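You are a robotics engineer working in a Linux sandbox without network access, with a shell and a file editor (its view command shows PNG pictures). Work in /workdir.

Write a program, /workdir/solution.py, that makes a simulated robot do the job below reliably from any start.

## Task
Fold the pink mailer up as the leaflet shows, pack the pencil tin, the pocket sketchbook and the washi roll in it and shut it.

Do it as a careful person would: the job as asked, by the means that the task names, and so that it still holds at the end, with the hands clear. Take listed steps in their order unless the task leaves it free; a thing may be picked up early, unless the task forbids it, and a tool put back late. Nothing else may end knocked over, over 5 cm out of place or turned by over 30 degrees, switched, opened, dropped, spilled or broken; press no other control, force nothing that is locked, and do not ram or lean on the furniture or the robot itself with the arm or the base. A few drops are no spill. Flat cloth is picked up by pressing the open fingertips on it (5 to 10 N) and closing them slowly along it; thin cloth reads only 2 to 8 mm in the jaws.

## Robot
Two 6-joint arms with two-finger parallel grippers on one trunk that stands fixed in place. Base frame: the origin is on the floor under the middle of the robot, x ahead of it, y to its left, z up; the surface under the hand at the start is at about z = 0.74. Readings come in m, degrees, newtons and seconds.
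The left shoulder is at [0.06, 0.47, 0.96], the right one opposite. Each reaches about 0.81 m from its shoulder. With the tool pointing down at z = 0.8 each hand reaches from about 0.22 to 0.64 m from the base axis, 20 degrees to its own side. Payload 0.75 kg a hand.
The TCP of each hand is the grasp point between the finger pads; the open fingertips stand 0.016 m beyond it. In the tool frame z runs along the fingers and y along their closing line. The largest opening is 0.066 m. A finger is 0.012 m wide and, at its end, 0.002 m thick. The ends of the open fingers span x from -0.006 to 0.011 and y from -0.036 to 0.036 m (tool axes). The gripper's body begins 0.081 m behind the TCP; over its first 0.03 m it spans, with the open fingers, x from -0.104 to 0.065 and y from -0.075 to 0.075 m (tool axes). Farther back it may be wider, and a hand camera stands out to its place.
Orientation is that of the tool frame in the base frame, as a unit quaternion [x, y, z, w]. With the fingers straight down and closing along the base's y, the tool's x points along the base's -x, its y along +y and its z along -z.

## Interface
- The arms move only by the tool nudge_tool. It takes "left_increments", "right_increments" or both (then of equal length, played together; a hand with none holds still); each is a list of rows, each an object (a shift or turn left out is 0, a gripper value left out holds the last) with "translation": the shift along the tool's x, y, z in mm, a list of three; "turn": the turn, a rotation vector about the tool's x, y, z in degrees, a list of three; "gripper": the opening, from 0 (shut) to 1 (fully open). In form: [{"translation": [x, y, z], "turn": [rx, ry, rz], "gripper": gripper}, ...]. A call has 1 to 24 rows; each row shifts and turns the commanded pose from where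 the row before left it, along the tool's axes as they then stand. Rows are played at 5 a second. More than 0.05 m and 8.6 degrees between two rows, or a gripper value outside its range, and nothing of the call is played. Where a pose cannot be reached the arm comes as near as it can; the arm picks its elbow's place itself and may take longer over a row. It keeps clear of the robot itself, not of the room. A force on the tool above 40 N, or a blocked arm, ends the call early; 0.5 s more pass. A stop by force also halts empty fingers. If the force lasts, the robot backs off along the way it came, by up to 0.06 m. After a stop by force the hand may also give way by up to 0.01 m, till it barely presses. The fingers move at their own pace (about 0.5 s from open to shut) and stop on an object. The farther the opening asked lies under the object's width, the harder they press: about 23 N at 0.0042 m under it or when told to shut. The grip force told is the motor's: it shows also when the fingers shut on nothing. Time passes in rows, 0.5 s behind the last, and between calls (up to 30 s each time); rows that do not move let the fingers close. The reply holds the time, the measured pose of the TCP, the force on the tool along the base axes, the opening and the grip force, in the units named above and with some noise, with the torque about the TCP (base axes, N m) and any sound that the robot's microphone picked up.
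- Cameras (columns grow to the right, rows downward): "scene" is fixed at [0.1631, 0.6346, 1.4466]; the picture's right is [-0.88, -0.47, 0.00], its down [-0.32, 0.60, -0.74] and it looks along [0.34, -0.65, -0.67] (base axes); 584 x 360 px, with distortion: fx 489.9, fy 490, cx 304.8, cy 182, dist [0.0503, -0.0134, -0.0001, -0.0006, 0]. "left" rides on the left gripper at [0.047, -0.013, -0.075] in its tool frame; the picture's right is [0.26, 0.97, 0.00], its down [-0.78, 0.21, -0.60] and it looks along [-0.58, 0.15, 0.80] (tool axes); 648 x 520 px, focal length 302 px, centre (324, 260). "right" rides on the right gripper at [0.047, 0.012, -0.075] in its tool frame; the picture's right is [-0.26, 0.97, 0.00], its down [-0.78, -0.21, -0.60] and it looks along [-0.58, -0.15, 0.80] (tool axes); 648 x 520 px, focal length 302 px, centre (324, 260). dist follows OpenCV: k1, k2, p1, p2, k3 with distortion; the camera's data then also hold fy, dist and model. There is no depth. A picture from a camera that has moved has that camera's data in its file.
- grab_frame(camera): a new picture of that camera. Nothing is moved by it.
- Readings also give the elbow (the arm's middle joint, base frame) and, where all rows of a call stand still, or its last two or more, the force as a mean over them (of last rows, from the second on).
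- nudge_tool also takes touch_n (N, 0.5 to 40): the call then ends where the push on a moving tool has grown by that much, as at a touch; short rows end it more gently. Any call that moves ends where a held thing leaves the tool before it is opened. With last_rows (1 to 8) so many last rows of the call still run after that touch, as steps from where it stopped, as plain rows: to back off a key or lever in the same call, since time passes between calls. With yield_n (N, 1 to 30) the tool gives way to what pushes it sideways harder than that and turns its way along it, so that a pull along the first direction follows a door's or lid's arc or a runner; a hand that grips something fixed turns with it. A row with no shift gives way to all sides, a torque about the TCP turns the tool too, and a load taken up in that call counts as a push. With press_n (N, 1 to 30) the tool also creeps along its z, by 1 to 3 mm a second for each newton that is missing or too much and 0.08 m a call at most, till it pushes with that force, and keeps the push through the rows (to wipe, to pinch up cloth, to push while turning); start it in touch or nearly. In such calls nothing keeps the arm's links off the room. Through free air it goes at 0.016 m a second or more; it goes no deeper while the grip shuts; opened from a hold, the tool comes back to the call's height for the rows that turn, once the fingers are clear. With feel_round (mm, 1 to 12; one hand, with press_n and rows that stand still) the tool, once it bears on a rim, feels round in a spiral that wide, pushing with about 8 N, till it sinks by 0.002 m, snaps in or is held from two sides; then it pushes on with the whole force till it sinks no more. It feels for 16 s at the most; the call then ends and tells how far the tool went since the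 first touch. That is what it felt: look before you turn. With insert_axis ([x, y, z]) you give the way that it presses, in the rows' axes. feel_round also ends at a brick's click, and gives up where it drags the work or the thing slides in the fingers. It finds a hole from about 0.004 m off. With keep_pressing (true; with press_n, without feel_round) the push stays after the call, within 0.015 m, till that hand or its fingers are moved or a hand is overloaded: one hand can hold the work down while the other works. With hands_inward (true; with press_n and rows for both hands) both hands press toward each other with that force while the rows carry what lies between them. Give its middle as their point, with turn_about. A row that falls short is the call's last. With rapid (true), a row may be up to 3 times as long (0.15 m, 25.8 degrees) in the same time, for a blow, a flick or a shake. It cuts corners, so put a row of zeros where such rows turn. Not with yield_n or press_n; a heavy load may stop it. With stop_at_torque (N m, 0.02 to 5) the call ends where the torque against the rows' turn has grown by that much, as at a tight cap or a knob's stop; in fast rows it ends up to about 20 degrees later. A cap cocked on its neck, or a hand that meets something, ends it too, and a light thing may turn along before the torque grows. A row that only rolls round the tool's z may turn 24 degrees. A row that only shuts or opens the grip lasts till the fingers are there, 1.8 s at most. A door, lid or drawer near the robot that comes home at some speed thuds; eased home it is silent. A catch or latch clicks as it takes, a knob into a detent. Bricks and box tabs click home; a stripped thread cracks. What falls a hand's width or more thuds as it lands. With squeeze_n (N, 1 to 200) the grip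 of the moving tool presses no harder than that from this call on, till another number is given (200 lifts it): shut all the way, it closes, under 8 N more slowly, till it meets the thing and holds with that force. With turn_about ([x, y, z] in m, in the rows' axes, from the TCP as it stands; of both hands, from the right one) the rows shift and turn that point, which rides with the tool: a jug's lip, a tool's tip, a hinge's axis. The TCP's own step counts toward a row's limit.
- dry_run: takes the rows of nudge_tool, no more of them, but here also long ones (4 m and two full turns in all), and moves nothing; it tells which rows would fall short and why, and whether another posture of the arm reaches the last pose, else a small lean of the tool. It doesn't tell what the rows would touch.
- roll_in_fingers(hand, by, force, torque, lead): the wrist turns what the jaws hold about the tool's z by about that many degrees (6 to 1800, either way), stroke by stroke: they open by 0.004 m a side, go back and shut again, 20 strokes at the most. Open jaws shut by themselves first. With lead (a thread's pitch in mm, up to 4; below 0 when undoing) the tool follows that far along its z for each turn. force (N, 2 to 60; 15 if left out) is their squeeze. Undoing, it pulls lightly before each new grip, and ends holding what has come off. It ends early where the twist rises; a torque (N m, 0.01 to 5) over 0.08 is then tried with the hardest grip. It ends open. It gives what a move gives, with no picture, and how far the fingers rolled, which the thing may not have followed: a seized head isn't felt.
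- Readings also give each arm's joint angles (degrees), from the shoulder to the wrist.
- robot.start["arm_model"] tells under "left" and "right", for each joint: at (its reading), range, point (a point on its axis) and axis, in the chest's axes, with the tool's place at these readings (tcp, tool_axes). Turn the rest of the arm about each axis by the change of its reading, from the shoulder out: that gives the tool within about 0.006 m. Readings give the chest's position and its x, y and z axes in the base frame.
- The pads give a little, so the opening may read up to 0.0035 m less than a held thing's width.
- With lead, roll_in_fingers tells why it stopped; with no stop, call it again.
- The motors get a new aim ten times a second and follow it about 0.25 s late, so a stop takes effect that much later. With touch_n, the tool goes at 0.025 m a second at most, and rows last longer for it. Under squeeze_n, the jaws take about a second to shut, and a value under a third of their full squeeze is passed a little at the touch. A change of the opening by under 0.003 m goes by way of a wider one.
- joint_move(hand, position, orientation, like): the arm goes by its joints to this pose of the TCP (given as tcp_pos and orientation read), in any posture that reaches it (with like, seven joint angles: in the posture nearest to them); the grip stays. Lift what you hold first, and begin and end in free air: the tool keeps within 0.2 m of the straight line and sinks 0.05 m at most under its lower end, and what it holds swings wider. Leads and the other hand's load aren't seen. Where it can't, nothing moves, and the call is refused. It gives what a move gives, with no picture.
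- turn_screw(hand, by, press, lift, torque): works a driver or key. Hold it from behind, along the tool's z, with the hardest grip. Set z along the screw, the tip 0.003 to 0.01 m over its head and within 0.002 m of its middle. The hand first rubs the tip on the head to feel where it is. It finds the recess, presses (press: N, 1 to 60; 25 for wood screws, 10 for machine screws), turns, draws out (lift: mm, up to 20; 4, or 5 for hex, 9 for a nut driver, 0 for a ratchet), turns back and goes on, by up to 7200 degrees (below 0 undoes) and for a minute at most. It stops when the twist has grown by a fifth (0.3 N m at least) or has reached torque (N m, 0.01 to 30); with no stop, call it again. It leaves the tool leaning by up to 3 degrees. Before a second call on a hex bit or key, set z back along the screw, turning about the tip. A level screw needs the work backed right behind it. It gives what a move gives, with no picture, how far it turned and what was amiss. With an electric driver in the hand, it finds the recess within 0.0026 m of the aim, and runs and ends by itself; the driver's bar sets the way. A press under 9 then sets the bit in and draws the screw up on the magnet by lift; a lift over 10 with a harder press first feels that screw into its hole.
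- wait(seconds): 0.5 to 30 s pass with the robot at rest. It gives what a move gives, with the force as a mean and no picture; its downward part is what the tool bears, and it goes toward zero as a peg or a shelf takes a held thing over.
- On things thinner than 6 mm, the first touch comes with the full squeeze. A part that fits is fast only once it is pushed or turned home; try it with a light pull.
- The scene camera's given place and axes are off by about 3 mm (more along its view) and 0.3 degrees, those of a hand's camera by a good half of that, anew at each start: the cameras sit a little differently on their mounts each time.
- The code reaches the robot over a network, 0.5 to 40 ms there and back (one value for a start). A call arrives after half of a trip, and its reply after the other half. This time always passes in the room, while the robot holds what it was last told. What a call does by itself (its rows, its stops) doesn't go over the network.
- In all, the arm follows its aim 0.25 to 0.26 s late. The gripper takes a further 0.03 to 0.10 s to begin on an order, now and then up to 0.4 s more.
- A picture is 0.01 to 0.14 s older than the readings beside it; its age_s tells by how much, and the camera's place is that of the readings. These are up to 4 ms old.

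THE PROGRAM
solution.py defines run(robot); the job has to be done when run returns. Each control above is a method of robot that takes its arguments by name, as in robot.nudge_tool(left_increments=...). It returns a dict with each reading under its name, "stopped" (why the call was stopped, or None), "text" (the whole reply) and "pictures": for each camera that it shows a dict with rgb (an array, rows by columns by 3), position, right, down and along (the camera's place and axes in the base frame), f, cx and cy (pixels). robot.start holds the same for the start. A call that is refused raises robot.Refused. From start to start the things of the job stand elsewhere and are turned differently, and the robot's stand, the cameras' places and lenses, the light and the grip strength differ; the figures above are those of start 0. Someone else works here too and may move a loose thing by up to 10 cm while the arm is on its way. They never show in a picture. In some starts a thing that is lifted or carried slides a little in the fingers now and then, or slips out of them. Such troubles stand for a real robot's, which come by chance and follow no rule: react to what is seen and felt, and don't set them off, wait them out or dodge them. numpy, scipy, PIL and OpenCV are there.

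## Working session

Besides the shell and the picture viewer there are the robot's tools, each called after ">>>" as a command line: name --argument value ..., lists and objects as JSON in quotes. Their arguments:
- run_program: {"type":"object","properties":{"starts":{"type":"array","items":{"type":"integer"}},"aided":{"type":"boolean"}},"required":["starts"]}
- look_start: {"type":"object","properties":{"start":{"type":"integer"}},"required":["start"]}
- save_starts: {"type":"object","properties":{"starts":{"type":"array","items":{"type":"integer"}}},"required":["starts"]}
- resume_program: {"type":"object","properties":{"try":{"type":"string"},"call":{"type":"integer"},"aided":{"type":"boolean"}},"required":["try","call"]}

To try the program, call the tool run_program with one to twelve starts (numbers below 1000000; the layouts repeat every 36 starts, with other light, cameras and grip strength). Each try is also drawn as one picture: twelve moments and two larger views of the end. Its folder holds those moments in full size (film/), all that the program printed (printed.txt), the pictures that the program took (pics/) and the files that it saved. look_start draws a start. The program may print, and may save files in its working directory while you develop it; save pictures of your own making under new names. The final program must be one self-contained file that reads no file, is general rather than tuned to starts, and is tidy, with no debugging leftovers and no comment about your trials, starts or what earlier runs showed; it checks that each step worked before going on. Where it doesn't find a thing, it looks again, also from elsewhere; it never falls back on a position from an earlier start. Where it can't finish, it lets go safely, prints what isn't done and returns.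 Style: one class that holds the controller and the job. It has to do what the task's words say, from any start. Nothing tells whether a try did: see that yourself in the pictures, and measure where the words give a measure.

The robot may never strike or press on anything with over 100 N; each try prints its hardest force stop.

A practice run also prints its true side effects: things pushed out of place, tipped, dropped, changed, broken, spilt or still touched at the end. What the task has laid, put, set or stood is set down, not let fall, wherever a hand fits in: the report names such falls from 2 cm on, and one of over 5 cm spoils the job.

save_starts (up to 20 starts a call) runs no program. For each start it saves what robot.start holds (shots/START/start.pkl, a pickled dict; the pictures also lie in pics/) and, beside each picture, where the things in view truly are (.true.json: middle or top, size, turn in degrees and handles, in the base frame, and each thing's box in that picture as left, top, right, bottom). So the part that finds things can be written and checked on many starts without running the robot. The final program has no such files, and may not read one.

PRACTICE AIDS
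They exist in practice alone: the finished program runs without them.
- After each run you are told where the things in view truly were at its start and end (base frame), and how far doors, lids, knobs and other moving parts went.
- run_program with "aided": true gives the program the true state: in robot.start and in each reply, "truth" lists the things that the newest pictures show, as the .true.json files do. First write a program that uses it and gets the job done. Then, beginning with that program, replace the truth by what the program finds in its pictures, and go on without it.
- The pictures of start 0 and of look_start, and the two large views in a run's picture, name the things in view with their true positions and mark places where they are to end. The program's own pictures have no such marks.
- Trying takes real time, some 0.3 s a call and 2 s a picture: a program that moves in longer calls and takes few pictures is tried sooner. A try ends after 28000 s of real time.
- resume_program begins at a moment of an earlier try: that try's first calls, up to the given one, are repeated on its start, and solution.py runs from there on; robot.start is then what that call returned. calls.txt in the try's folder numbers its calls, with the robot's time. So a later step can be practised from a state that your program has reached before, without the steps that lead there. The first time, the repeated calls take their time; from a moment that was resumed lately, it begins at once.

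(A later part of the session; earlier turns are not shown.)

```bash
cd /workdir; cat solution.py; ls; wc -l src/*.py
```

```text
import sys; sys.path.insert(0,'/workdir/dev')
from harness import *
def job(s):
    s.roll_over('left',()); s.mark('rolled'); s.seat('left'); s.let_go(); s.look(); s.go(8)
run=dev(('112_start2',402))(job)
dev
f
final.py
o
pics
r
runs
shots
solution.py
src
src_0430
src_bak_090
start0
view
   345 src/a_geom.py
   296 src/a_vision.py
   343 src/b_motion.py
   172 src/b_sight.py
   527 src/c_job.py
   188 src/d_steps.py
  1871 total
```

>>> resume_program --try "112_start2" --call 402 --aided true

```text
start 2: the program ran to its end; ended at 1114 s after 268 calls; force stops 0; side effects: none; picture: runs/117_start2/film.png
truly, at the start (base frame, m): pink mailer middle [0.369, -0.168, 0.741], turned -103.0 degrees; pencil tin middle [0.519, 0.169, 0.754], turned -86.0 degrees; pink mailer inside top [0.373, -0.169, 0.743], turned -103.0 degrees; pocket sketchbook middle [0.365, 0.172, 0.754], turned -7.0 degrees; washi roll middle [0.443, 0.17, 0.754], turned -91.0 degrees; pink mailer back wall middle [0.45, -0.186, 0.741], turned to -0.0 degrees (shut 90.0, open 0.0); pink mailer left outer wall middle [0.395, -0.056, 0.741], turned to -0.0 degrees (shut 90.0, open 0.0); order board middle [0.443, 0.17, 0.745], turned -91.0 degrees; pink mailer left back ear middle [0.471, -0.086, 0.741], turned to 0.0 degrees (shut 90.0, open 0.0); pink mailer front wall middle [0.289, -0.149, 0.741], turned to 0.0 degrees (shut 90.0, open 0.0); pink mailer left wall top middle [0.402, -0.022, 0.741], turned to -0.0 degrees (shut 90.0, open 0.0); pink mailer left front ear middle [0.312, -0.05, 0.741], turned to -0.0 degrees (shut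 90.0, open 0.0); pink mailer right outer wall middle [0.344, -0.28, 0.741], turned to -0.0 degrees (shut 90.0, open 0.0); pink mailer right back ear middle [0.426, -0.286, 0.741], turned to 0.0 degrees (shut 90.0, open 0.0); pink mailer left inner wall middle [0.41, 0.011, 0.741], turned to -0.0 degrees (shut 90.0, open 0.0); pink mailer lid middle [0.529, -0.204, 0.741], turned to -0.0 degrees (shut 90.0, open 0.0)
truly, at the end (base frame, m): pink mailer middle [0.347, -0.001, 0.741], turned -93.0 degrees; pink mailer right wall top middle [0.343, -0.081, 0.805], turned to 80.3 degrees (shut 90.0, open 0.0); pink mailer left wall top middle [0.352, 0.079, 0.805], turned to 79.5 degrees (shut 90.0, open 0.0); order board middle [0.443, 0.17, 0.745], turned -91.0 degrees; pink mailer right outer wall middle [0.343, -0.084, 0.773], turned to 89.6 degrees (shut 90.0, open 0.0); pink mailer left outer wall middle [0.352, 0.083, 0.773], turned to 89.6 degrees (shut 90.0, open 0.0); pink mailer right inner wall middle [0.343, -0.077, 0.775], turned to 98.9 degrees (shut 90.0, open 0.0); pink mailer left front ear middle [0.323, 0.081, 0.772], turned to 89.4 degrees (shut 90.0, open 0.0); pink mailer right front ear middle [0.314, -0.079, 0.772], turned to 89.5 degrees (shut 90.0, open 0.0); pink mailer right lid wing middle [0.347, -0.068, 0.783], turned to 103.0 degrees (shut 90.0, open 0.0); pink mailer left inner wall middle [0.352, 0.076, 0.775], turned to 99.7 degrees (shut 90.0, open 0.0); pink mailer left lid wing middle [0.354, 0.067, 0.783], turned to 99.8 degrees (shut 90.0, open 0.0); pink mailer lid middle [0.351, -0.001, 0.806], turned to 90.5 degrees (shut 90.0, open 0.0); pink mailer tuck flap middle [0.3, 0.002, 0.779], turned to 88.7 degrees (shut 90.0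, open 0.0); pink mailer front wall middle [0.295, 0.002, 0.773], turned to 89.2 degrees (shut 90.0, open 0.0); pink mailer back wall middle [0.4, -0.004, 0.773], turned to 88.0 degrees (shut 90.0, open 0.0)
truly, parts that move: pink mailer back wall turns from 90 (shut) to 0 (open) degrees: -0 at the start, -0 to 92.4 on the way, 88 at the end; pink mailer left outer wall turns from 90 (shut) to 0 (open) degrees: -0 at the start, -0 to 90.3 on the way, 89.6 at the end; pink mailer left back ear turns from 90 (shut) to 0 (open) degrees: 0 at the start, 0 to 89.8 on the way, 89.7 at the end; pink mailer front wall turns from 90 (shut) to 0 (open) degrees: 0 at the start, 0 to 89.7 on the way, 89.2 at the end; pink mailer left wall top turns from 90 (shut) to 0 (open) degrees: -0 at the start, -0 to 81.2 on the way, 79.5 at the end; pink mailer left front ear turns from 90 (shut) to 0 (open) degrees: -0 at the start, -0 to 90.9 on the way, 89.4 at the end; pink mailer right outer wall turns from 90 (shut) to 0 (open) degrees: -0 at the start, -0 to 90.4 on the way, 89.6 at the end; pink mailer right back ear turns from 90 (shut) to 0 (open) degrees: 0 at the start, 0 to 93.6 on the way, 89.4 at the end
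```

```bash
cd /workdir; ./f 117_start2 | tail -80
```

```text
410 rolled 32.8 [-2.2 1.5 0.2] LOW=90 LIW=92 LWT=67 LBE=90 LFE=90 BW=91 FW=89
410 seat 0.6 [-80. 0. 32.] [0. 64.3 -76.6] [-76. 24. 68.5] [-51.2 -13.7 -84.8] [85.9 -8.2 -50.5]
412 pinched 8.5 [1.6 -0.6 1.1]
416 released 8.4 [1.2 -0.8 1.4] LIW=116 LOW=90 LWT=64 LFE=90 LBE=90 FW=87 BW=90
425 seated 0 26 27.7 [-1.5 -3.5 -2.2] LIW=102 LOW=90 LWT=78 LFE=89 LBE=90 BW=89 FW=82
429 seated -3 6 2.9 [1.9 -4.3 -9.3] LIW=102 LOW=90 LWT=78 LFE=89 LBE=90 BW=89 FW=82
436 NOTE heard: click
437 seated 3 26 30.8 [-1.4 -2.2 -1.6] LIW=99 LOW=90 LWT=81 LFE=89 LBE=90 BW=89 FW=82
447 (340,-55,-88) d(-2,0,0) FW=83 LWT=86(!80) LIW=94(!99) RBE=90
452 pinched 2.3 [-0.3 -1. -1.9]
461 (337,1,-90) d(-1,-3,0) FW=82 LWT=86(!80) LIW=94(!99) RLW=13 RIW=20
471 pressed [-1.1 -4.6 0.4] [-3.5 -1.3 -2.9]
479 (337,0,-90) d(1,-0,-0) LWT=86(!80) LIW=94(!99) ROW=42 RWT=1 RIW=21
489 rolled 32.8 [3.3 -0.6 -1.4] ROW=90 RIW=72 RBE=90 RWT=86 RFE=89 BW=89
489 seat 2.2 [80. 8. 32.] [0. 71.9 -69.5] [76. 36. 68.5] [53. 0. -84.8] [84.8 0. 53. ]
491 pinched 8.4 [0.7 0.5 1.4]
495 released 9.0 [0.9 0.4 1.7] RIW=110 ROW=90 RWT=70 RBE=90 RFE=90 BW=88 FW=82
501 NOTE heard: click
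503 seated 0 16 18.1 [-0. -3.6 -3. ] RIW=99 ROW=90 RWT=81 RBE=90 RFE=90 BW=88 FW=82
512 (336,-1,-89) d(2,-1,0) LWT=86(!80) LIW=94(!100) ROW=90 RWT=86(!81) RIW=94(!99)
515 pack pencil tin 5.4 [0. 0. -100.] [0. 0. -100.]
518 again 2.5 [-0.5 0.5 0. ]
521 gripped 33.2 [0.3 -0.6 -0. ]
527 put 33.2 [-2.5 -1.8 -0.9]
535 pack pocket sketchbook 4.0 [2.5 17.2 -98.5] [0. 17.4 -98.5]
537 again 1.9 [0.1 0.1 0. ]
541 gripped 48.7 [1.7 1.7 0.2]
547 put 48.7 [-0.5 -0.5 0.8]
555 pack washi roll 6.0 [12.2 -12.4 -98.5] [0. 17.4 -98.5]
557 again 1.8 [-0.7 -0.5 0. ]
561 gripped 42.1 [-1.4 -0.9 -2.3]
569 put 42.1 [0. -1.2 -0.4]
579 (335,-2,-88) d(1,-1,1) LWT=86(!80) LIW=94(!100) RWT=86(!80) RIW=94(!99)
586 lid held 1.9 [-0.3 0.8 1.2] LLW=0 L=-50 BW=88 TF=0 RLW=14
592 pinched 1.9 [0. 2.1 -0.2]
595 bent 2.3 [-0.6 1.4 -0.3] LLW=0 RLW=-5 TF=139 L=-50 BW=88
604 wing pressed 8.8 [6.5 3.8 -2.3] RLW=172 LLW=0 L=-50 TF=73 BW=88
611 wing pressed 9.3 [-6.3 5.9 -1.7] RLW=172 LLW=172 L=-50 TF=73 BW=88
620 (335,-4,-89) d(1,-0,-1) L=-50 TF=73 LLW=101 LWT=86(!80) LIW=94(!100) RLW=103 RWT=86(!80) RIW=94(!99)
627 pinched 2.0 [-1.5 0.7 0.3]
636 (350,-1,-93) d(1,-0,1) FW=82 LWT=86(!80) LIW=94(!100) RLW=103 RWT=86(!80) RIW=94(!99)
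646 lowered [-0.8 2.9 -1.2] LLW=100 RLW=103 L=67 TF=73
651 (350,-0,-93) d(-0,-0,0) L=18 LWT=86(!80) LIW=94(!100) RWT=86(!80)
657 on lid [2.2 1.7 -2.2] LLW=100 TF=88 FW=82 L=92 RLW=103
659 shut 46.0 [2.2 2. -2.6] LLW=100 L=92 RLW=103 TF=88 FW=89
668 (350,0,-93) d(-0,-0,-0) L=89 TF=88 LWT=86(!80) LIW=94(!100) RWT=86(!80) RIW=94(!99)
668 FINISHED
```

View /workdir/runs/117_start2/film.png

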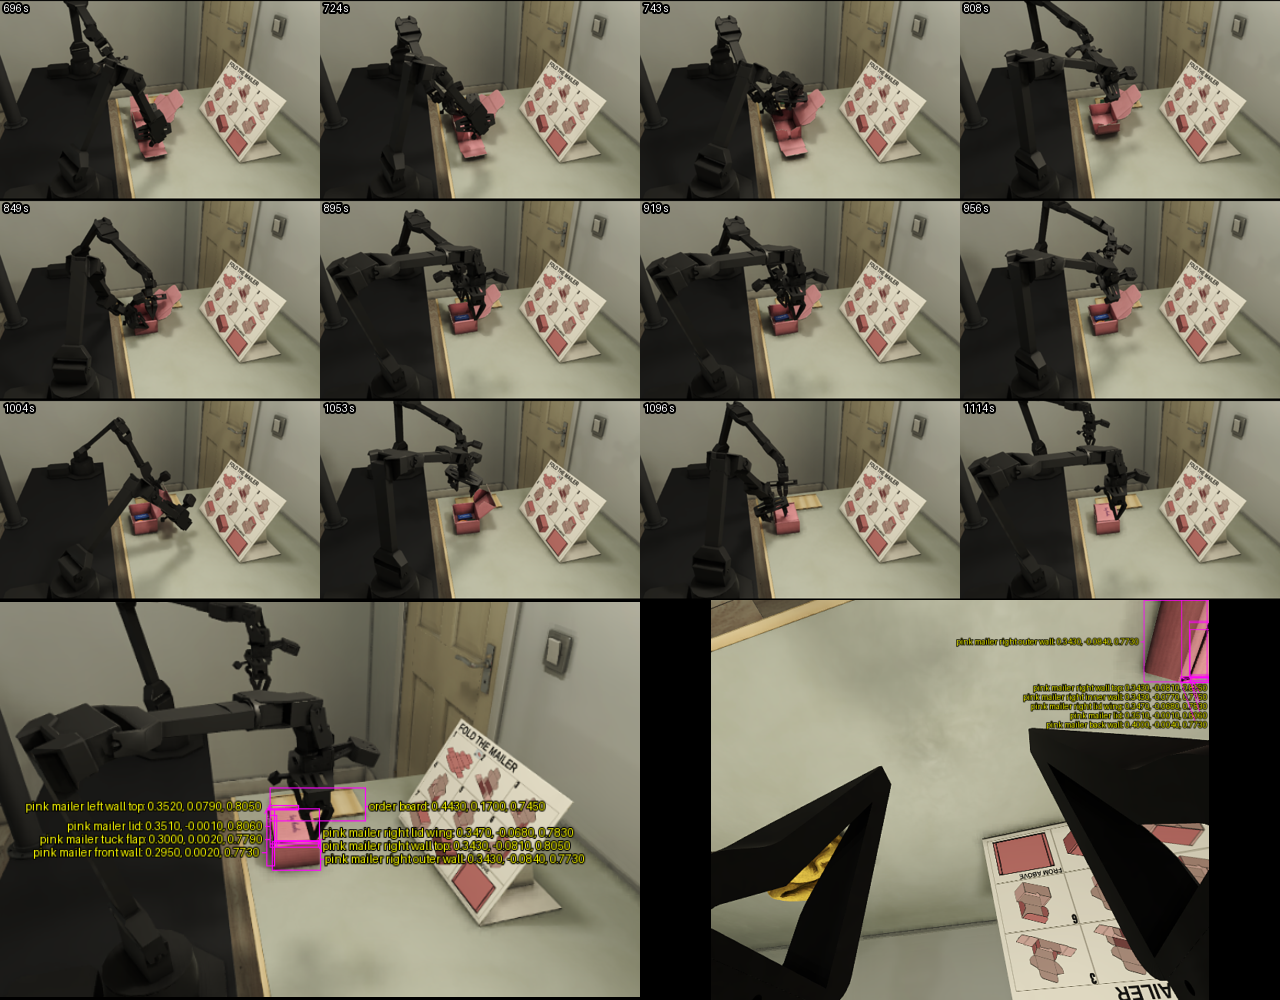

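```bash
cd /workdir; cp -r src src_bak_117; cat src/d_steps.py; sed -n 1,260p src/c_job.py
```

```text
    # ------------------------------------------------------------ the job

    def attempt(self, what, done, action, *moved, tries=3):
        """Acts, looks and acts again till a step is done; without what, the job goes on even if it is not."""
        trouble = 'it did not hold'
        for _ in range(tries):
            if done():
                return
            self.mark(what)
            try:
                action()
                self.let_go()
            except Halt as halt:
                trouble = halt
                self.say('TROUBLE', halt)
                self.back_off()
            self.look(*moved)
        if what and not done():
            raise Halt(f'{what}: {trouble}')

    def spot(self, wanted, fold, room=12):
        """The nearest pose, turned alike, at which the card lies on the table and keeps clear of the tray and the leaflet."""
        poses, shifts = panel_poses(fold), corners(np.arange(-150, 101, 5), np.arange(-150, 151, 5), [0])
        card = apply(wanted, thinned(np.concatenate([apply(poses[name], panel_points(name)) for name in PANELS]), 12))
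        base = apply(wanted, panel_points('base'))
        shifts = shifts[(shifts @ self.ahead < self.from_leaflet(card).min() - room) & (shifts @ self.ahead > self.front + 5 - (base @ self.ahead).min())]
        for shift in shifts[norm(shifts, axis=1).argsort()]:
            if beyond(self.tray, card[card[:, 2] < TABLE + 35] + shift).min() > 14:
                return frame(p=shift) @ wanted
        return wanted

    def place(self, x, y, yaw=-90, fold=None, room=12, tries=3):
        """Slides the mailer to where both arms can work on it, with room behind it even when the creases go as far as fold."""
        to = self.spot(planar(x, y, yaw), {**self.fold, **(fold or {})}, room)

        def slide():
            self.slide([self.spot(between(self.box, to, t), self.fold) for t in np.linspace(0, 1, 7)[1:-1]] + [to])

        self.say('place', to[:2, 3])
        self.attempt(None, lambda: np.less(apart(self.box, to), (12, 4)).all(), slide, *[name for name in EDGES if self.fold[name] > 9], tries=tries)

    def fold_to(self, name, least, action, *moved, tries=3):
        self.attempt(f'folding the {name}', lambda: self.fold[name] > least, action, name, *moved, tries=tries)

    def start_fold(self, name):
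        self.fold_to(name, 11, lambda: self.start(name), tries=6)

    def raise_walls(self):
        nearest = min(('right inner wall', 'front wall', 'left inner wall'), key=lambda name: (self.box[:3, :3] @ PANELS[name].out) @ [.2, 1, 0])
        if self.fold['back wall'] < 8:
            for name in dict.fromkeys((nearest, 'right inner wall')):
                self.start_fold(name)
                self.place(370, -110, tries=2)
            for name in 'left inner wall', 'right lid wing':
                self.start_fold(name)
        spots = [(-20, 0), (-40, 0), (-60, 0), (-60, -25), (-105, -10)]
        self.fold_to('back wall', 30, lambda: self.lift('right', 'back wall', 'right lid wing', [(103, 196.5)], 108, spots, 1.5), 'lid', 'right lid wing')
        self.fold_to('back wall', 62, self.bend_back_wall, 'lid', 'right lid wing')
        self.place(373, -110)
        self.start_fold('front wall')
        edges, spots = [(24, -114.3), (44, -114.3), (62, -114.3)], [(-25, 30), (-45, 30), (-60, 25), (-100, 20)]
        self.fold_to('front wall', 65, lambda: self.lift('right', 'front wall', 'front wall', edges, 144, spots, 3, 22))

    def fold_ears(self):
        for end, hand in itertools.product(ENDS, HANDS):
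            self.fold_to(f'{hand} {end} ear', 72, lambda: self.swing(hand, end), f'{end} wall')

    def stand_walls(self, hand):
        """Holds the front and back walls upright by their ears, with the lid bent back."""
        for end, wall in zip(ENDS, WALLS):
            self.attempt(None, lambda: self.fold[wall] > 64, lambda: self.brace(hand, end), wall, tries=2)
        self.brace(hand, *ENDS)
        self.look(*WALLS)
        if min(map(self.fold.get, WALLS)) < 78:
            raise Halt('the walls did not come upright')
        if self.fold['lid'] > -30:
            self.open_lid(OTHER[hand], -100)
            self.look('lid', *WALLS)
        self.tighten()

    def roll_wall(self, hand):
        s, first, (outer, top, inner, *_) = SIDE[hand], not self.latched, [f'{hand} {part}' for part in SIDE_WALL]
        spots = [(-20 * s, 0), (-40 * s, 0), (0, 0)] if first else [(-81 * s, y, 66) for y in (0, -20, 20)]

        def roll():
            if first:
                self.stand_walls(OTHER[hand])
            ways = self.roll_over(hand, () if first else spots)
            if norm(self.miss(hand)) < 14:
                self.seat(hand)
            if hand not in self.latched:
                self.move(hand, ways[::-1], 55)
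                self.fold.update({outer: 51., top: 38., inner: 66.})

        self.fold_to(outer, 35, lambda: self.lift(hand, outer, inner, [(214 * s, -20)], 100, spots, 1.5, 16), top, inner)
        if first:
            self.place(345, -50, fold={'back wall': 85, 'lid': -90})
        self.attempt(f'locking the {hand} wall', lambda: hand in self.latched, roll, outer, top, inner)
        self.place(340, 0, room=12 if first else 95)

    def is_packed(self, name):
        return beyond(Place(self.box, (122, 80)), self.places[name].pose[:3, 3]) < 0

    def pack_things(self):
        for name in THINGS:
            self.mark(name)
            for _ in range(7):
                self.find(name)
                if self.is_packed(name):
                    break
                try:
                    self.pack(name)
                except Halt as halt:
                    self.say('TROUBLE', halt)
                    self.back_off()
                    self.look()
            else:
                raise Halt(f'packing the {name}')
            self.packed.append(name)
        self.look()

    def fold_lid_flaps(self):
        def fold():
            self.hold_lid('left')
            if self.fold['tuck flap'] < 50:
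                self.bend('right', 'tuck flap', 'tuck flap', [243], 140)
            self.fold_wing('right')
            self.fold_wing('left')

        self.attempt('folding the lid\'s flaps', lambda: self.fold['tuck flap'] > 50 and min(self.fold[name] for name in LID[2:]) > 78, fold, *LID)

    def shut(self):
        def close():
            if self.fold['lid'] < 10:
                self.lower_lid('right')
                self.look('lid')
            self.tuck('right')

        if self.fold['lid'] < 10:
            self.place(350, 0, -94)
        self.attempt('shutting the lid', lambda: self.fold['back wall'] + self.fold['lid'] > 175, close, 'lid', 'tuck flap')

    def steps(self):
        return [('find the mailer and the things', self.prepare), ('raise the front and back walls', self.raise_walls),
                ('fold the ears in', self.fold_ears), ('roll the left wall over', lambda: self.roll_wall('left')),
                ('roll the right wall over', lambda: self.roll_wall('right')), ('pack the things', self.pack_things),
                ('fold the lid\'s wings and flap', self.fold_lid_flaps), ('shut the lid', self.shut)]

    def prepare(self):
        self.find_mailer()
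        self.survey(self.calibrate())

    def persist(self, step):
        """Takes a step up again from what is seen where it came to a halt."""
        for left in 2, 1, 0:
            try:
                if left < 2:
                    self.back_off()
                    if self.tray:
                        self.look()
                return step()
            except Halt as halt:
                self.say('AGAIN', halt)
                if not left:
                    raise

    def withdraw(self):
        for _ in range(3):
            with contextlib.suppress(Halt, self.robot.Refused):
                self.back_off()
                for hand in HANDS:
                    self.travel(hand, self.parked(hand))
                return

    def run(self):
        steps = self.steps()
        try:
            while steps:
                self.persist(steps[0][1])
                del steps[0]
        except (Halt, self.robot.Refused) as trouble:
            print(f'Stopped at {trouble}. Not done: ' + '; '.join(name for name, _ in steps))
        self.withdraw()


def run(robot):
    Packer(robot).run()

    # ------------------------------------------------------------ folding

    def placed(self, name, point, fold):
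        """A point of a panel's outer face, and the pose of that panel."""
        T = panel_poses({**self.fold, **fold})[name]
        return apply(T, [*point, 0]), T

    def work(self, hand, stroke, hold=None, force=0., weights=(1, 1, 1)):
        """Holds the card down with the other hand and goes to the start of a stroke."""
        if hold:
            self.let_go()
            self.make_way(OTHER[hand], [hold, drawn_back(hold, 75)])
            self.hold(OTHER[hand], hold, force)
        self.make_way(hand, stroke)
        self.travel(hand, stroke[0])
        self.move(hand, stroke[1:2])
        self.settle(hand, 1.5, 2, weights)

    def start(self, name, top=48):
        """Presses one fingertip on a flat panel, squeezes its edge with the other and turns it up till it keeps a little of the fold."""
        out, (outside, dip) = PANELS[name].out, self.nips[name]
        axis = np.cross(out, Z)

        def stroke(lean, edge, finger):
            R = spin(out, lean) @ aim(pointing(heading(-out), dip), out * finger)
            foot = np.array([*edge, CARD + sole(R, OPEN)]) - out * (OPEN - outside)
            down = way(foot, R, OPEN, -finger)
            turned = [way(foot, spin(axis, a) @ R, OPEN - 4, -finger, fold={name: a})
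                      for a in (0, .8, 2.3, 3.8, *top * np.array([.25, .5, .75, 1, .8, .55]))]
            return [shifted(down, Z * 45), shifted(down, Z * 6), down, *turned, shifted(turned[-1], Z * 60)]

        strokes = list(itertools.starmap(stroke, itertools.product((0, 10, -10, 20, -20, 30, -30, 40, -40), EDGES[name], (1, -1))))
        options = [(*rated, hand) for hand in HANDS for rated in self.ranked(hand, strokes, [name])[:1]]
        if not options:
            raise Halt(f'the {name} is out of reach')
        room, ways, hand = max(options, key=lambda option: option[0] - np.degrees(np.arccos(-option[1][0].pose[2, 2])) / 8)
        self.say('nip', hand, room, ways[0].pose[:3, 2] * 100)
        self.work(hand, ways, weights=(1, 1, 0))
        press = self.bear_down(hand, ways[2], 18, 30)
        shut, *turned = [w._replace(gap=40, force=-press * Z) for w in ways[3:-1]]
        self.move(hand, [shut], rest=5, squeeze_n=12)
        self.say('closed', press, self.opening(hand), self.miss(hand), outside, dip)
        if self.opening(hand) < 54:
            self.nips[name] += 2 * (outside < 8), -.7 if self.miss(hand) @ out > 0 else .7
        else:
            self.nips[name] += self.opening(hand) - 61, 0
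            self.move(hand, turned, 50)
            self.nips[name] += 0, .7 * (self.opening(hand) < 45)
            self.fold[name] = top * KEEPS - 8
        self.say('carried', press, self.opening(hand), self.miss(hand))
        w = self.here(hand)._replace(gap=OPEN)
        self.move(hand, [w, shifted(w, 0)], rest=2, squeeze_n=200)
        self.move(hand, [shifted(w, 60 * Z)])

    def slide(self, path):
        """Pinches a raised flap and slides the mailer by it through these poses, as far as the arm reaches."""
        def stroke(name, top, edge, lean, finger):
            out, rest = PANELS[name].out, self.fold[name]

            def at(a, gap, back=0.):
                point, T = self.placed(name, edge, {name: a})
                R = spin(np.cross(out, Z), max(0, 42 - a)) @ T[:3, :3] @ aim(spin(Z, lean) @ -out, Z * finger)
                clear = np.interp(a, (25, 42), (0, gap / 2)) - (0 if gap else CARD / 2)
                return way(point + R[:, 2] * depth - T[:3, 2] * clear + T[:3, :3] @ out * back, R, gap, -finger, fold={name: a})

            depth = min(20, (self.placed(name, edge, {})[0][2] - 3 - abs(lean) / 10) / np.sin(np.radians(46)))
            held = [shifted(at(a, 0), 2 * Z) for a in np.linspace(max(rest, 42), max(rest, top), 3)]
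            after = max(rest, top * KEEPS - 6)
            return ([shifted(at(rest, 30, depth + 14), 45 * Z), at(rest, 30, depth + 14), at(rest, 30), *held],
                    [shifted(at(max(after, 42), 0), 2 * Z), at(after, 30), at(after, 30, depth + 14), shifted(at(after, 30, depth + 14), 45 * Z)])

        def carried(w, pose):
            return w._replace(pose=inv(self.box) @ pose @ w.pose)

        flaps = [name for name in ('front wall', 'right inner wall', 'left inner wall')
                 if self.fold[name] > 9 and (name == 'front wall' or self.fold[name.replace('inner', 'outer')] < 15)]
        best = 0, 0
        for name, top, lean in itertools.product(flaps, (42, 66, 90), (0, 18, -18, 32, -32)):
            for edge, hand, finger in itertools.product(EDGES[name], HANDS[::-1], (1, -1)):
                there, away = stroke(name, top, edge, lean, finger)
                poses = np.array([carried(w, pose).pose for pose in path for w in (there[-1], *away)])
                rooms = np.minimum(self.reach(hand, poses, 30), hand_distance(poses, 30, self.things())).reshape(len(path), -1).min(1)
                q = inverse(hand, self.box @ poses).reshape(len(path), -1, 6)
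                swings = np.abs(q - np.r_[[inverse(hand, self.box @ there[-1].pose)], q[:-1, 0]][:, None]).max((1, 2))
                count = np.cumprod((rooms > 0) & (swings < 120)).sum()
                if count and (count, min(rooms[:count].min(), 6)) > best[:2]:
                    room = min(rooms[:count].min(), 6, self.clearance(hand, there, [name]))
                    if room > -3 and (count, room) > best[:2]:
                        best = count, room, hand, there, away
            if best[:2] == (len(path), 6):
                break
        if not best[0]:
            raise Halt('no flap to slide the mailer by')
        count, room, hand, there, away = best
        self.say('slide', hand, count, room, there[-1].fold, there[-1].pose[:3, 2] * 100)
        self.travel(OTHER[hand], self.parked(OTHER[hand]))
        self.work(hand, there)
        self.move(hand, there[2:3], 60)
        self.move(hand, there[3:4], 35, rest=4)
        self.say('pinched', self.opening(hand), self.miss(hand))
        self.move(hand, there[4:] + [carried(there[-1], pose) for pose in path[:count]], 80, rest=1)
        self.box = path[count - 1]
        self.move(hand, away[:2], 50, rest=1)
        self.move(hand, away[2:])
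        self.fold.update(away[-1].fold)

    def lift(self, hand, crease, name, edges, top, spots, push, force=14.):
        """Gets a finger under the raised edge of a panel, folds the crease to the angle top and lets it set."""
        out = PANELS[crease].out
        axis, start = np.cross(out, Z), self.fold[crease]
        leans = np.array((0, 12, 24, 34)) * -SIDE[hand] * -out[1] if out[1] else (0, 12, -12, 24, -24)

        def stroke(first, last, edge, lean, finger):
            def under(a, load=1):
                point, T = self.placed(name, edge, {crease: a})
                slant, gap = np.interp(a, (25, 110), (first, last)), np.interp(a, (55, 95), (OPEN, 30))
                R = spin(out, lean) @ aim(pointing(heading(-out), slant), out * finger)
                steep = spin(axis, max(a, 85 - slant))
                depth = min(11 + sole(R, OPEN), point[2] - 2.5 - sole(R, OPEN)) if a < 77 else 11 + sole(R, OPEN)
                inward = -out * np.interp(a, (20, 60), (push, 0))
                w = way(point - steep @ out * depth, R, gap, finger, (T[:3, 2] * push + inward) * load, {crease: a})
                return touching(w, apply(T, patch(name, *edge)), -steep[:, 2], finger)

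            ways = [shifted(under(start), out * 8 + Z * 45), shifted(under(start), out * 8)]
            ways += [under(a) for a in np.linspace(start, top, int((top - start) / 12) + 2)]
            ways += [under(a, 0) for a in np.linspace(top, max(start, top * KEEPS - 10), 5)[1:]]
            return ways + [shifted(ways[-1], out * 8 + Z * 45)]

        strokes = itertools.starmap(stroke, itertools.product((22, 8), (8, 20, 32), edges, leans, (1, -1)))
        self.press_through(hand, *self.plan(hand, strokes, spots, [name]), force, 5)

    def press_through(self, hand, ways, hold, force, back):
        self.say('tool', ways[0].pose[:3, 2] * 100)
        self.work(hand, ways, hold, force)
        self.move(hand, ways[2:-back], 70, rest=3)
        self.say('pressed', self.miss(hand), self.miss(self.holding))
        self.move(hand, ways[-back:], 80)
        self.fold.update({name: max(self.fold[name], a * KEEPS - 7) for name, a in ways[-back - 1].fold.items()})

    def push(self, hand, crease, contact, top, spots, load, avoid=np.zeros((0, 3))):
        """Folds a crease that is already raised to the angle top, with shut fingertips on the outer face of a panel."""
        angles = np.linspace(self.fold[crease], top, int((top - self.fold[crease]) / 18) + 2)
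        contacts = [contact(a) for a in angles]
        places = list(itertools.starmap(self.placed, contacts))
        arm = np.concatenate([where - np.outer(np.arange(90, 220, 20), pointing(90 + 90 * SIDE[hand], 35)) for where, _ in places])
        cloud = np.concatenate([widened(arm, 70), self.obstacles()] + [card_points({**self.fold, **fold}) for *_, fold in contacts])
        room, hold = self.best_hold(*self.holds(OTHER[hand], spots), cloud, 6)
        if hold is None:
            raise Halt('no room to hold the mailer')
        self.say('hold', round(room), apply(hold.pose, TIP), hold.pose[:3, 2] * 100)
        others = np.r_[thinned(widened(self.arm_points(OTHER[hand], hold), 8), 12), self.things()]
        ways = [Way(pose, 0., T[:3, 2] * load, fold)
                for pose, (_, T), (*_, fold) in zip(self.route(hand, contacts, others, avoid), places, contacts)]
        near = shifted(ways[0], -unit(ways[0].force * [1, 1, 0]) * 9)
        back = [shifted(w, 0) for w in ways[max(0, np.searchsorted(angles, top * KEEPS - 4) - 1):-1][::-1]]
        stroke = [shifted(near, -near.pose[:3, 2] * 35), near, *ways, *back, shifted(back[-1], -back[-1].pose[:3, 2] * 35)]
        self.press_through(hand, stroke, hold, 22, len(back) + 1)

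    def bend_back_wall(self):
        """Pushes the lid forward, first by its wing and then ever lower down, so that no other crease gives way."""
        def contact(a):
            x, y = [np.interp(a, (40, 75, 95), stops) for stops in ((103, 62, 45), (184, 152, 128))]
            return 'lid' if x < 72 else 'right lid wing', (x, y), {'back wall': a}

        self.push('right', 'back wall', contact, 156, [(-135, -10), (-120, -10)], 3)

    def swing(self, hand, end):
        """Pushes an ear round its upright crease, low down so that its wall gives way but little, and never from behind the lid's wing."""
        name, wall, s = f'{hand} {end} ear', f'{end} wall', SIDE[hand]
        y = np.sign(PANELS[name].outline[0, 1]) * (51.5 + 12 / np.sin(np.radians(self.fold[wall])))

        def contact(a):
            return name, (s * 117, y), {name: a, wall: self.fold[wall] + np.interp(a, (0, 16, 60, 160), (0, 8, 2, -6))}

        wing = f'{hand} lid wing'
        swept = [apply(panel_poses({**self.fold, 'back wall': self.fold['back wall'] + a})[wing], panel_points(wing)) for a in range(-35, 26, 10)]
        self.push(hand, name, contact, 164, [(-10 * s, 0), (-25 * s, 0), (-45 * s, 0)], 1.5, thinned(np.concatenate(swept), 12))

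    def brace(self, hand, *ends):
        """Presses on the ears of one side and draws them on till their walls stand upright; with both, it goes on holding the box."""
        s, ears, walls = SIDE[hand], [f'{hand} {end} ear' for end in ends], [f'{end} wall' for end in ends]
        wing = f'{hand} lid wing'  # gives way if the hand brushes it
        self.let_go()

        def points(x, fold):
            found = [self.placed(ear, (x * s, np.sign(PANELS[ear].outline[0, 1]) * (171.2 - .59 * x)), fold)[0] for ear in ears]
            return found[0], found[-1] + Y / 100

        x = next((x for x in range(116, 123) if norm(np.subtract(*points(x, {}))[:2]) < OPEN + 5), 123)

        def stroke(turn, tilt, finger):
            def at(t, force):
                fold = {name: self.fold[name] + (91 - self.fold[name]) * t for name in walls + ears}
                front, back = points(x, fold)
                R = aim(pointing(heading(back - front) + (90 - turn) * s, tilt), (back - front) * finger)
                lower = unit(R[:, 2] * 61 + R[:, 0] * 22 * np.sign(R[2, 0]))
                tip = (front + back) / 2 + lower * 14 + R[:, 0] * 5.5 * np.sign(R[2, 0])
                return way(tip, R, np.clip(norm((back - front)[:2]) - 5, 0, OPEN), 0, -Z * force, {**fold, wing: self.fold[wing] / 3})

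            last = [at(1, 18)] if ends[1:] else [at(.4, 1), shifted(at(.4, 0), Z * 40 + s * 15 * X)]
            return [shifted(at(0, 0), Z * 50 + s * 15 * X), shifted(at(0, 0), Z * 10), at(0, 9), at(.5, 9), at(1, 9), *last]

        strokes = itertools.starmap(stroke, itertools.product((0,) if ends[1:] else (0, 20, 35), (56, 50, 62), (1, -1)))
        ways = self.roomiest(hand, strokes, ears)
        self.work(hand, ways)
        self.move(hand, ways[2:5], 15, rest=1)
        self.say('braced', x, self.opening(hand), self.miss(hand))
        self.move(hand, ways[5:], 50)
        self.fold.update({name: ways[-1].fold[name] for name in walls + ears})
        if ends[1:]:
            self.holding = hand

    def tighten(self):
        """Draws the ears on by what the walls still lack."""
        w, (front, back) = self.here(self.holding), [np.clip(88 - self.fold[wall], 0, 10) * .85 for wall in WALLS]
        to = frame(p=[0, (front - back) / 2, -(front + back) / 2]) @ w.pose
        self.move(self.holding, [w._replace(pose=to, gap=max(0, w.gap - front - back))], 8, rest=2)
        self.say('braced', self.opening(self.holding), self.miss(self.holding))

    def open_lid(self, hand, to):
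        """Bends the lid back, out of the hands' way."""
        def stroke(x, azimuth, tilt, roll):
            def at(a):
                point, T = self.placed('lid', (x * SIDE[hand], 195), {'lid': a})
                R = aim(pointing(90 + azimuth * SIDE[hand], tilt + (a - to) / 4), spin(Z, roll) @ X)
                return way(point + T[:3, 2] * 6, R, fold={'lid': a})

            ways = list(map(at, np.linspace(self.fold['lid'], to, 7)))
            return [shifted(ways[0], 15 * Z - 25 * Y), *ways, *ways[-2:2:-1], shifted(ways[3], 30 * Z - 15 * Y)]

        strokes = itertools.starmap(stroke, itertools.product((50,), (30, 15, 50), (30, 38, 22), range(0, 360, 45)))
        ways = self.roomiest(hand, strokes, ['lid', 'tuck flap'])
        self.travel(hand, ways[0])
        self.move(hand, ways[1:8], 90, rest=2)
        self.say('lid', self.miss(hand))
        self.move(hand, ways[8:])
        self.fold['lid'] = to * KEEPS

    def roll_over(self, hand, spots):
        """Rolls a raised side wall over its ears: one finger takes the inner wall round, the other backs the outer wall.

        It pushes close to the double crease at first, so that both of its lines fold.
        """
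        s, names = SIDE[hand], [f'{hand} {part}' for part in SIDE_WALL]
        first = np.array([self.fold[name] for name in names[:3]])
        again, over = first[1:].sum() > 60, first.sum() > 225
        if again:
            stages = [*np.linspace((first[0], 42, 60, 176), (90, 42, 60, 176), 4)]
        else:
            stages = [*np.linspace((*first, 174), (90, 30, first[2] + 3, 166), 5), (90, 48, 32, 166), (90, 62, 40, 169)]
        stages += [(90, 68, 54, 178), (90, 74, 68, 190), (90, 78, 78, 198)]

        def stroke(early, tilt, y, finger):
            def at(outer, top, inner, x):
                fold = dict(zip(names, (outer, top, inner, 90, 90) if outer > 80 else (outer, top, inner)))
                if again and outer < 90:
                    w, turn = at(90, top, inner, x), [panel_poses({**self.fold, names[0]: a})[names[0]] for a in (outer, 90)]
                    return Way(turn[0] @ inv(turn[1]) @ w.pose, w.gap, np.zeros(3), fold)
                lean = np.interp(outer + top + inner, (60, 100, 180, 248), (46, 36, 20, 2))
```

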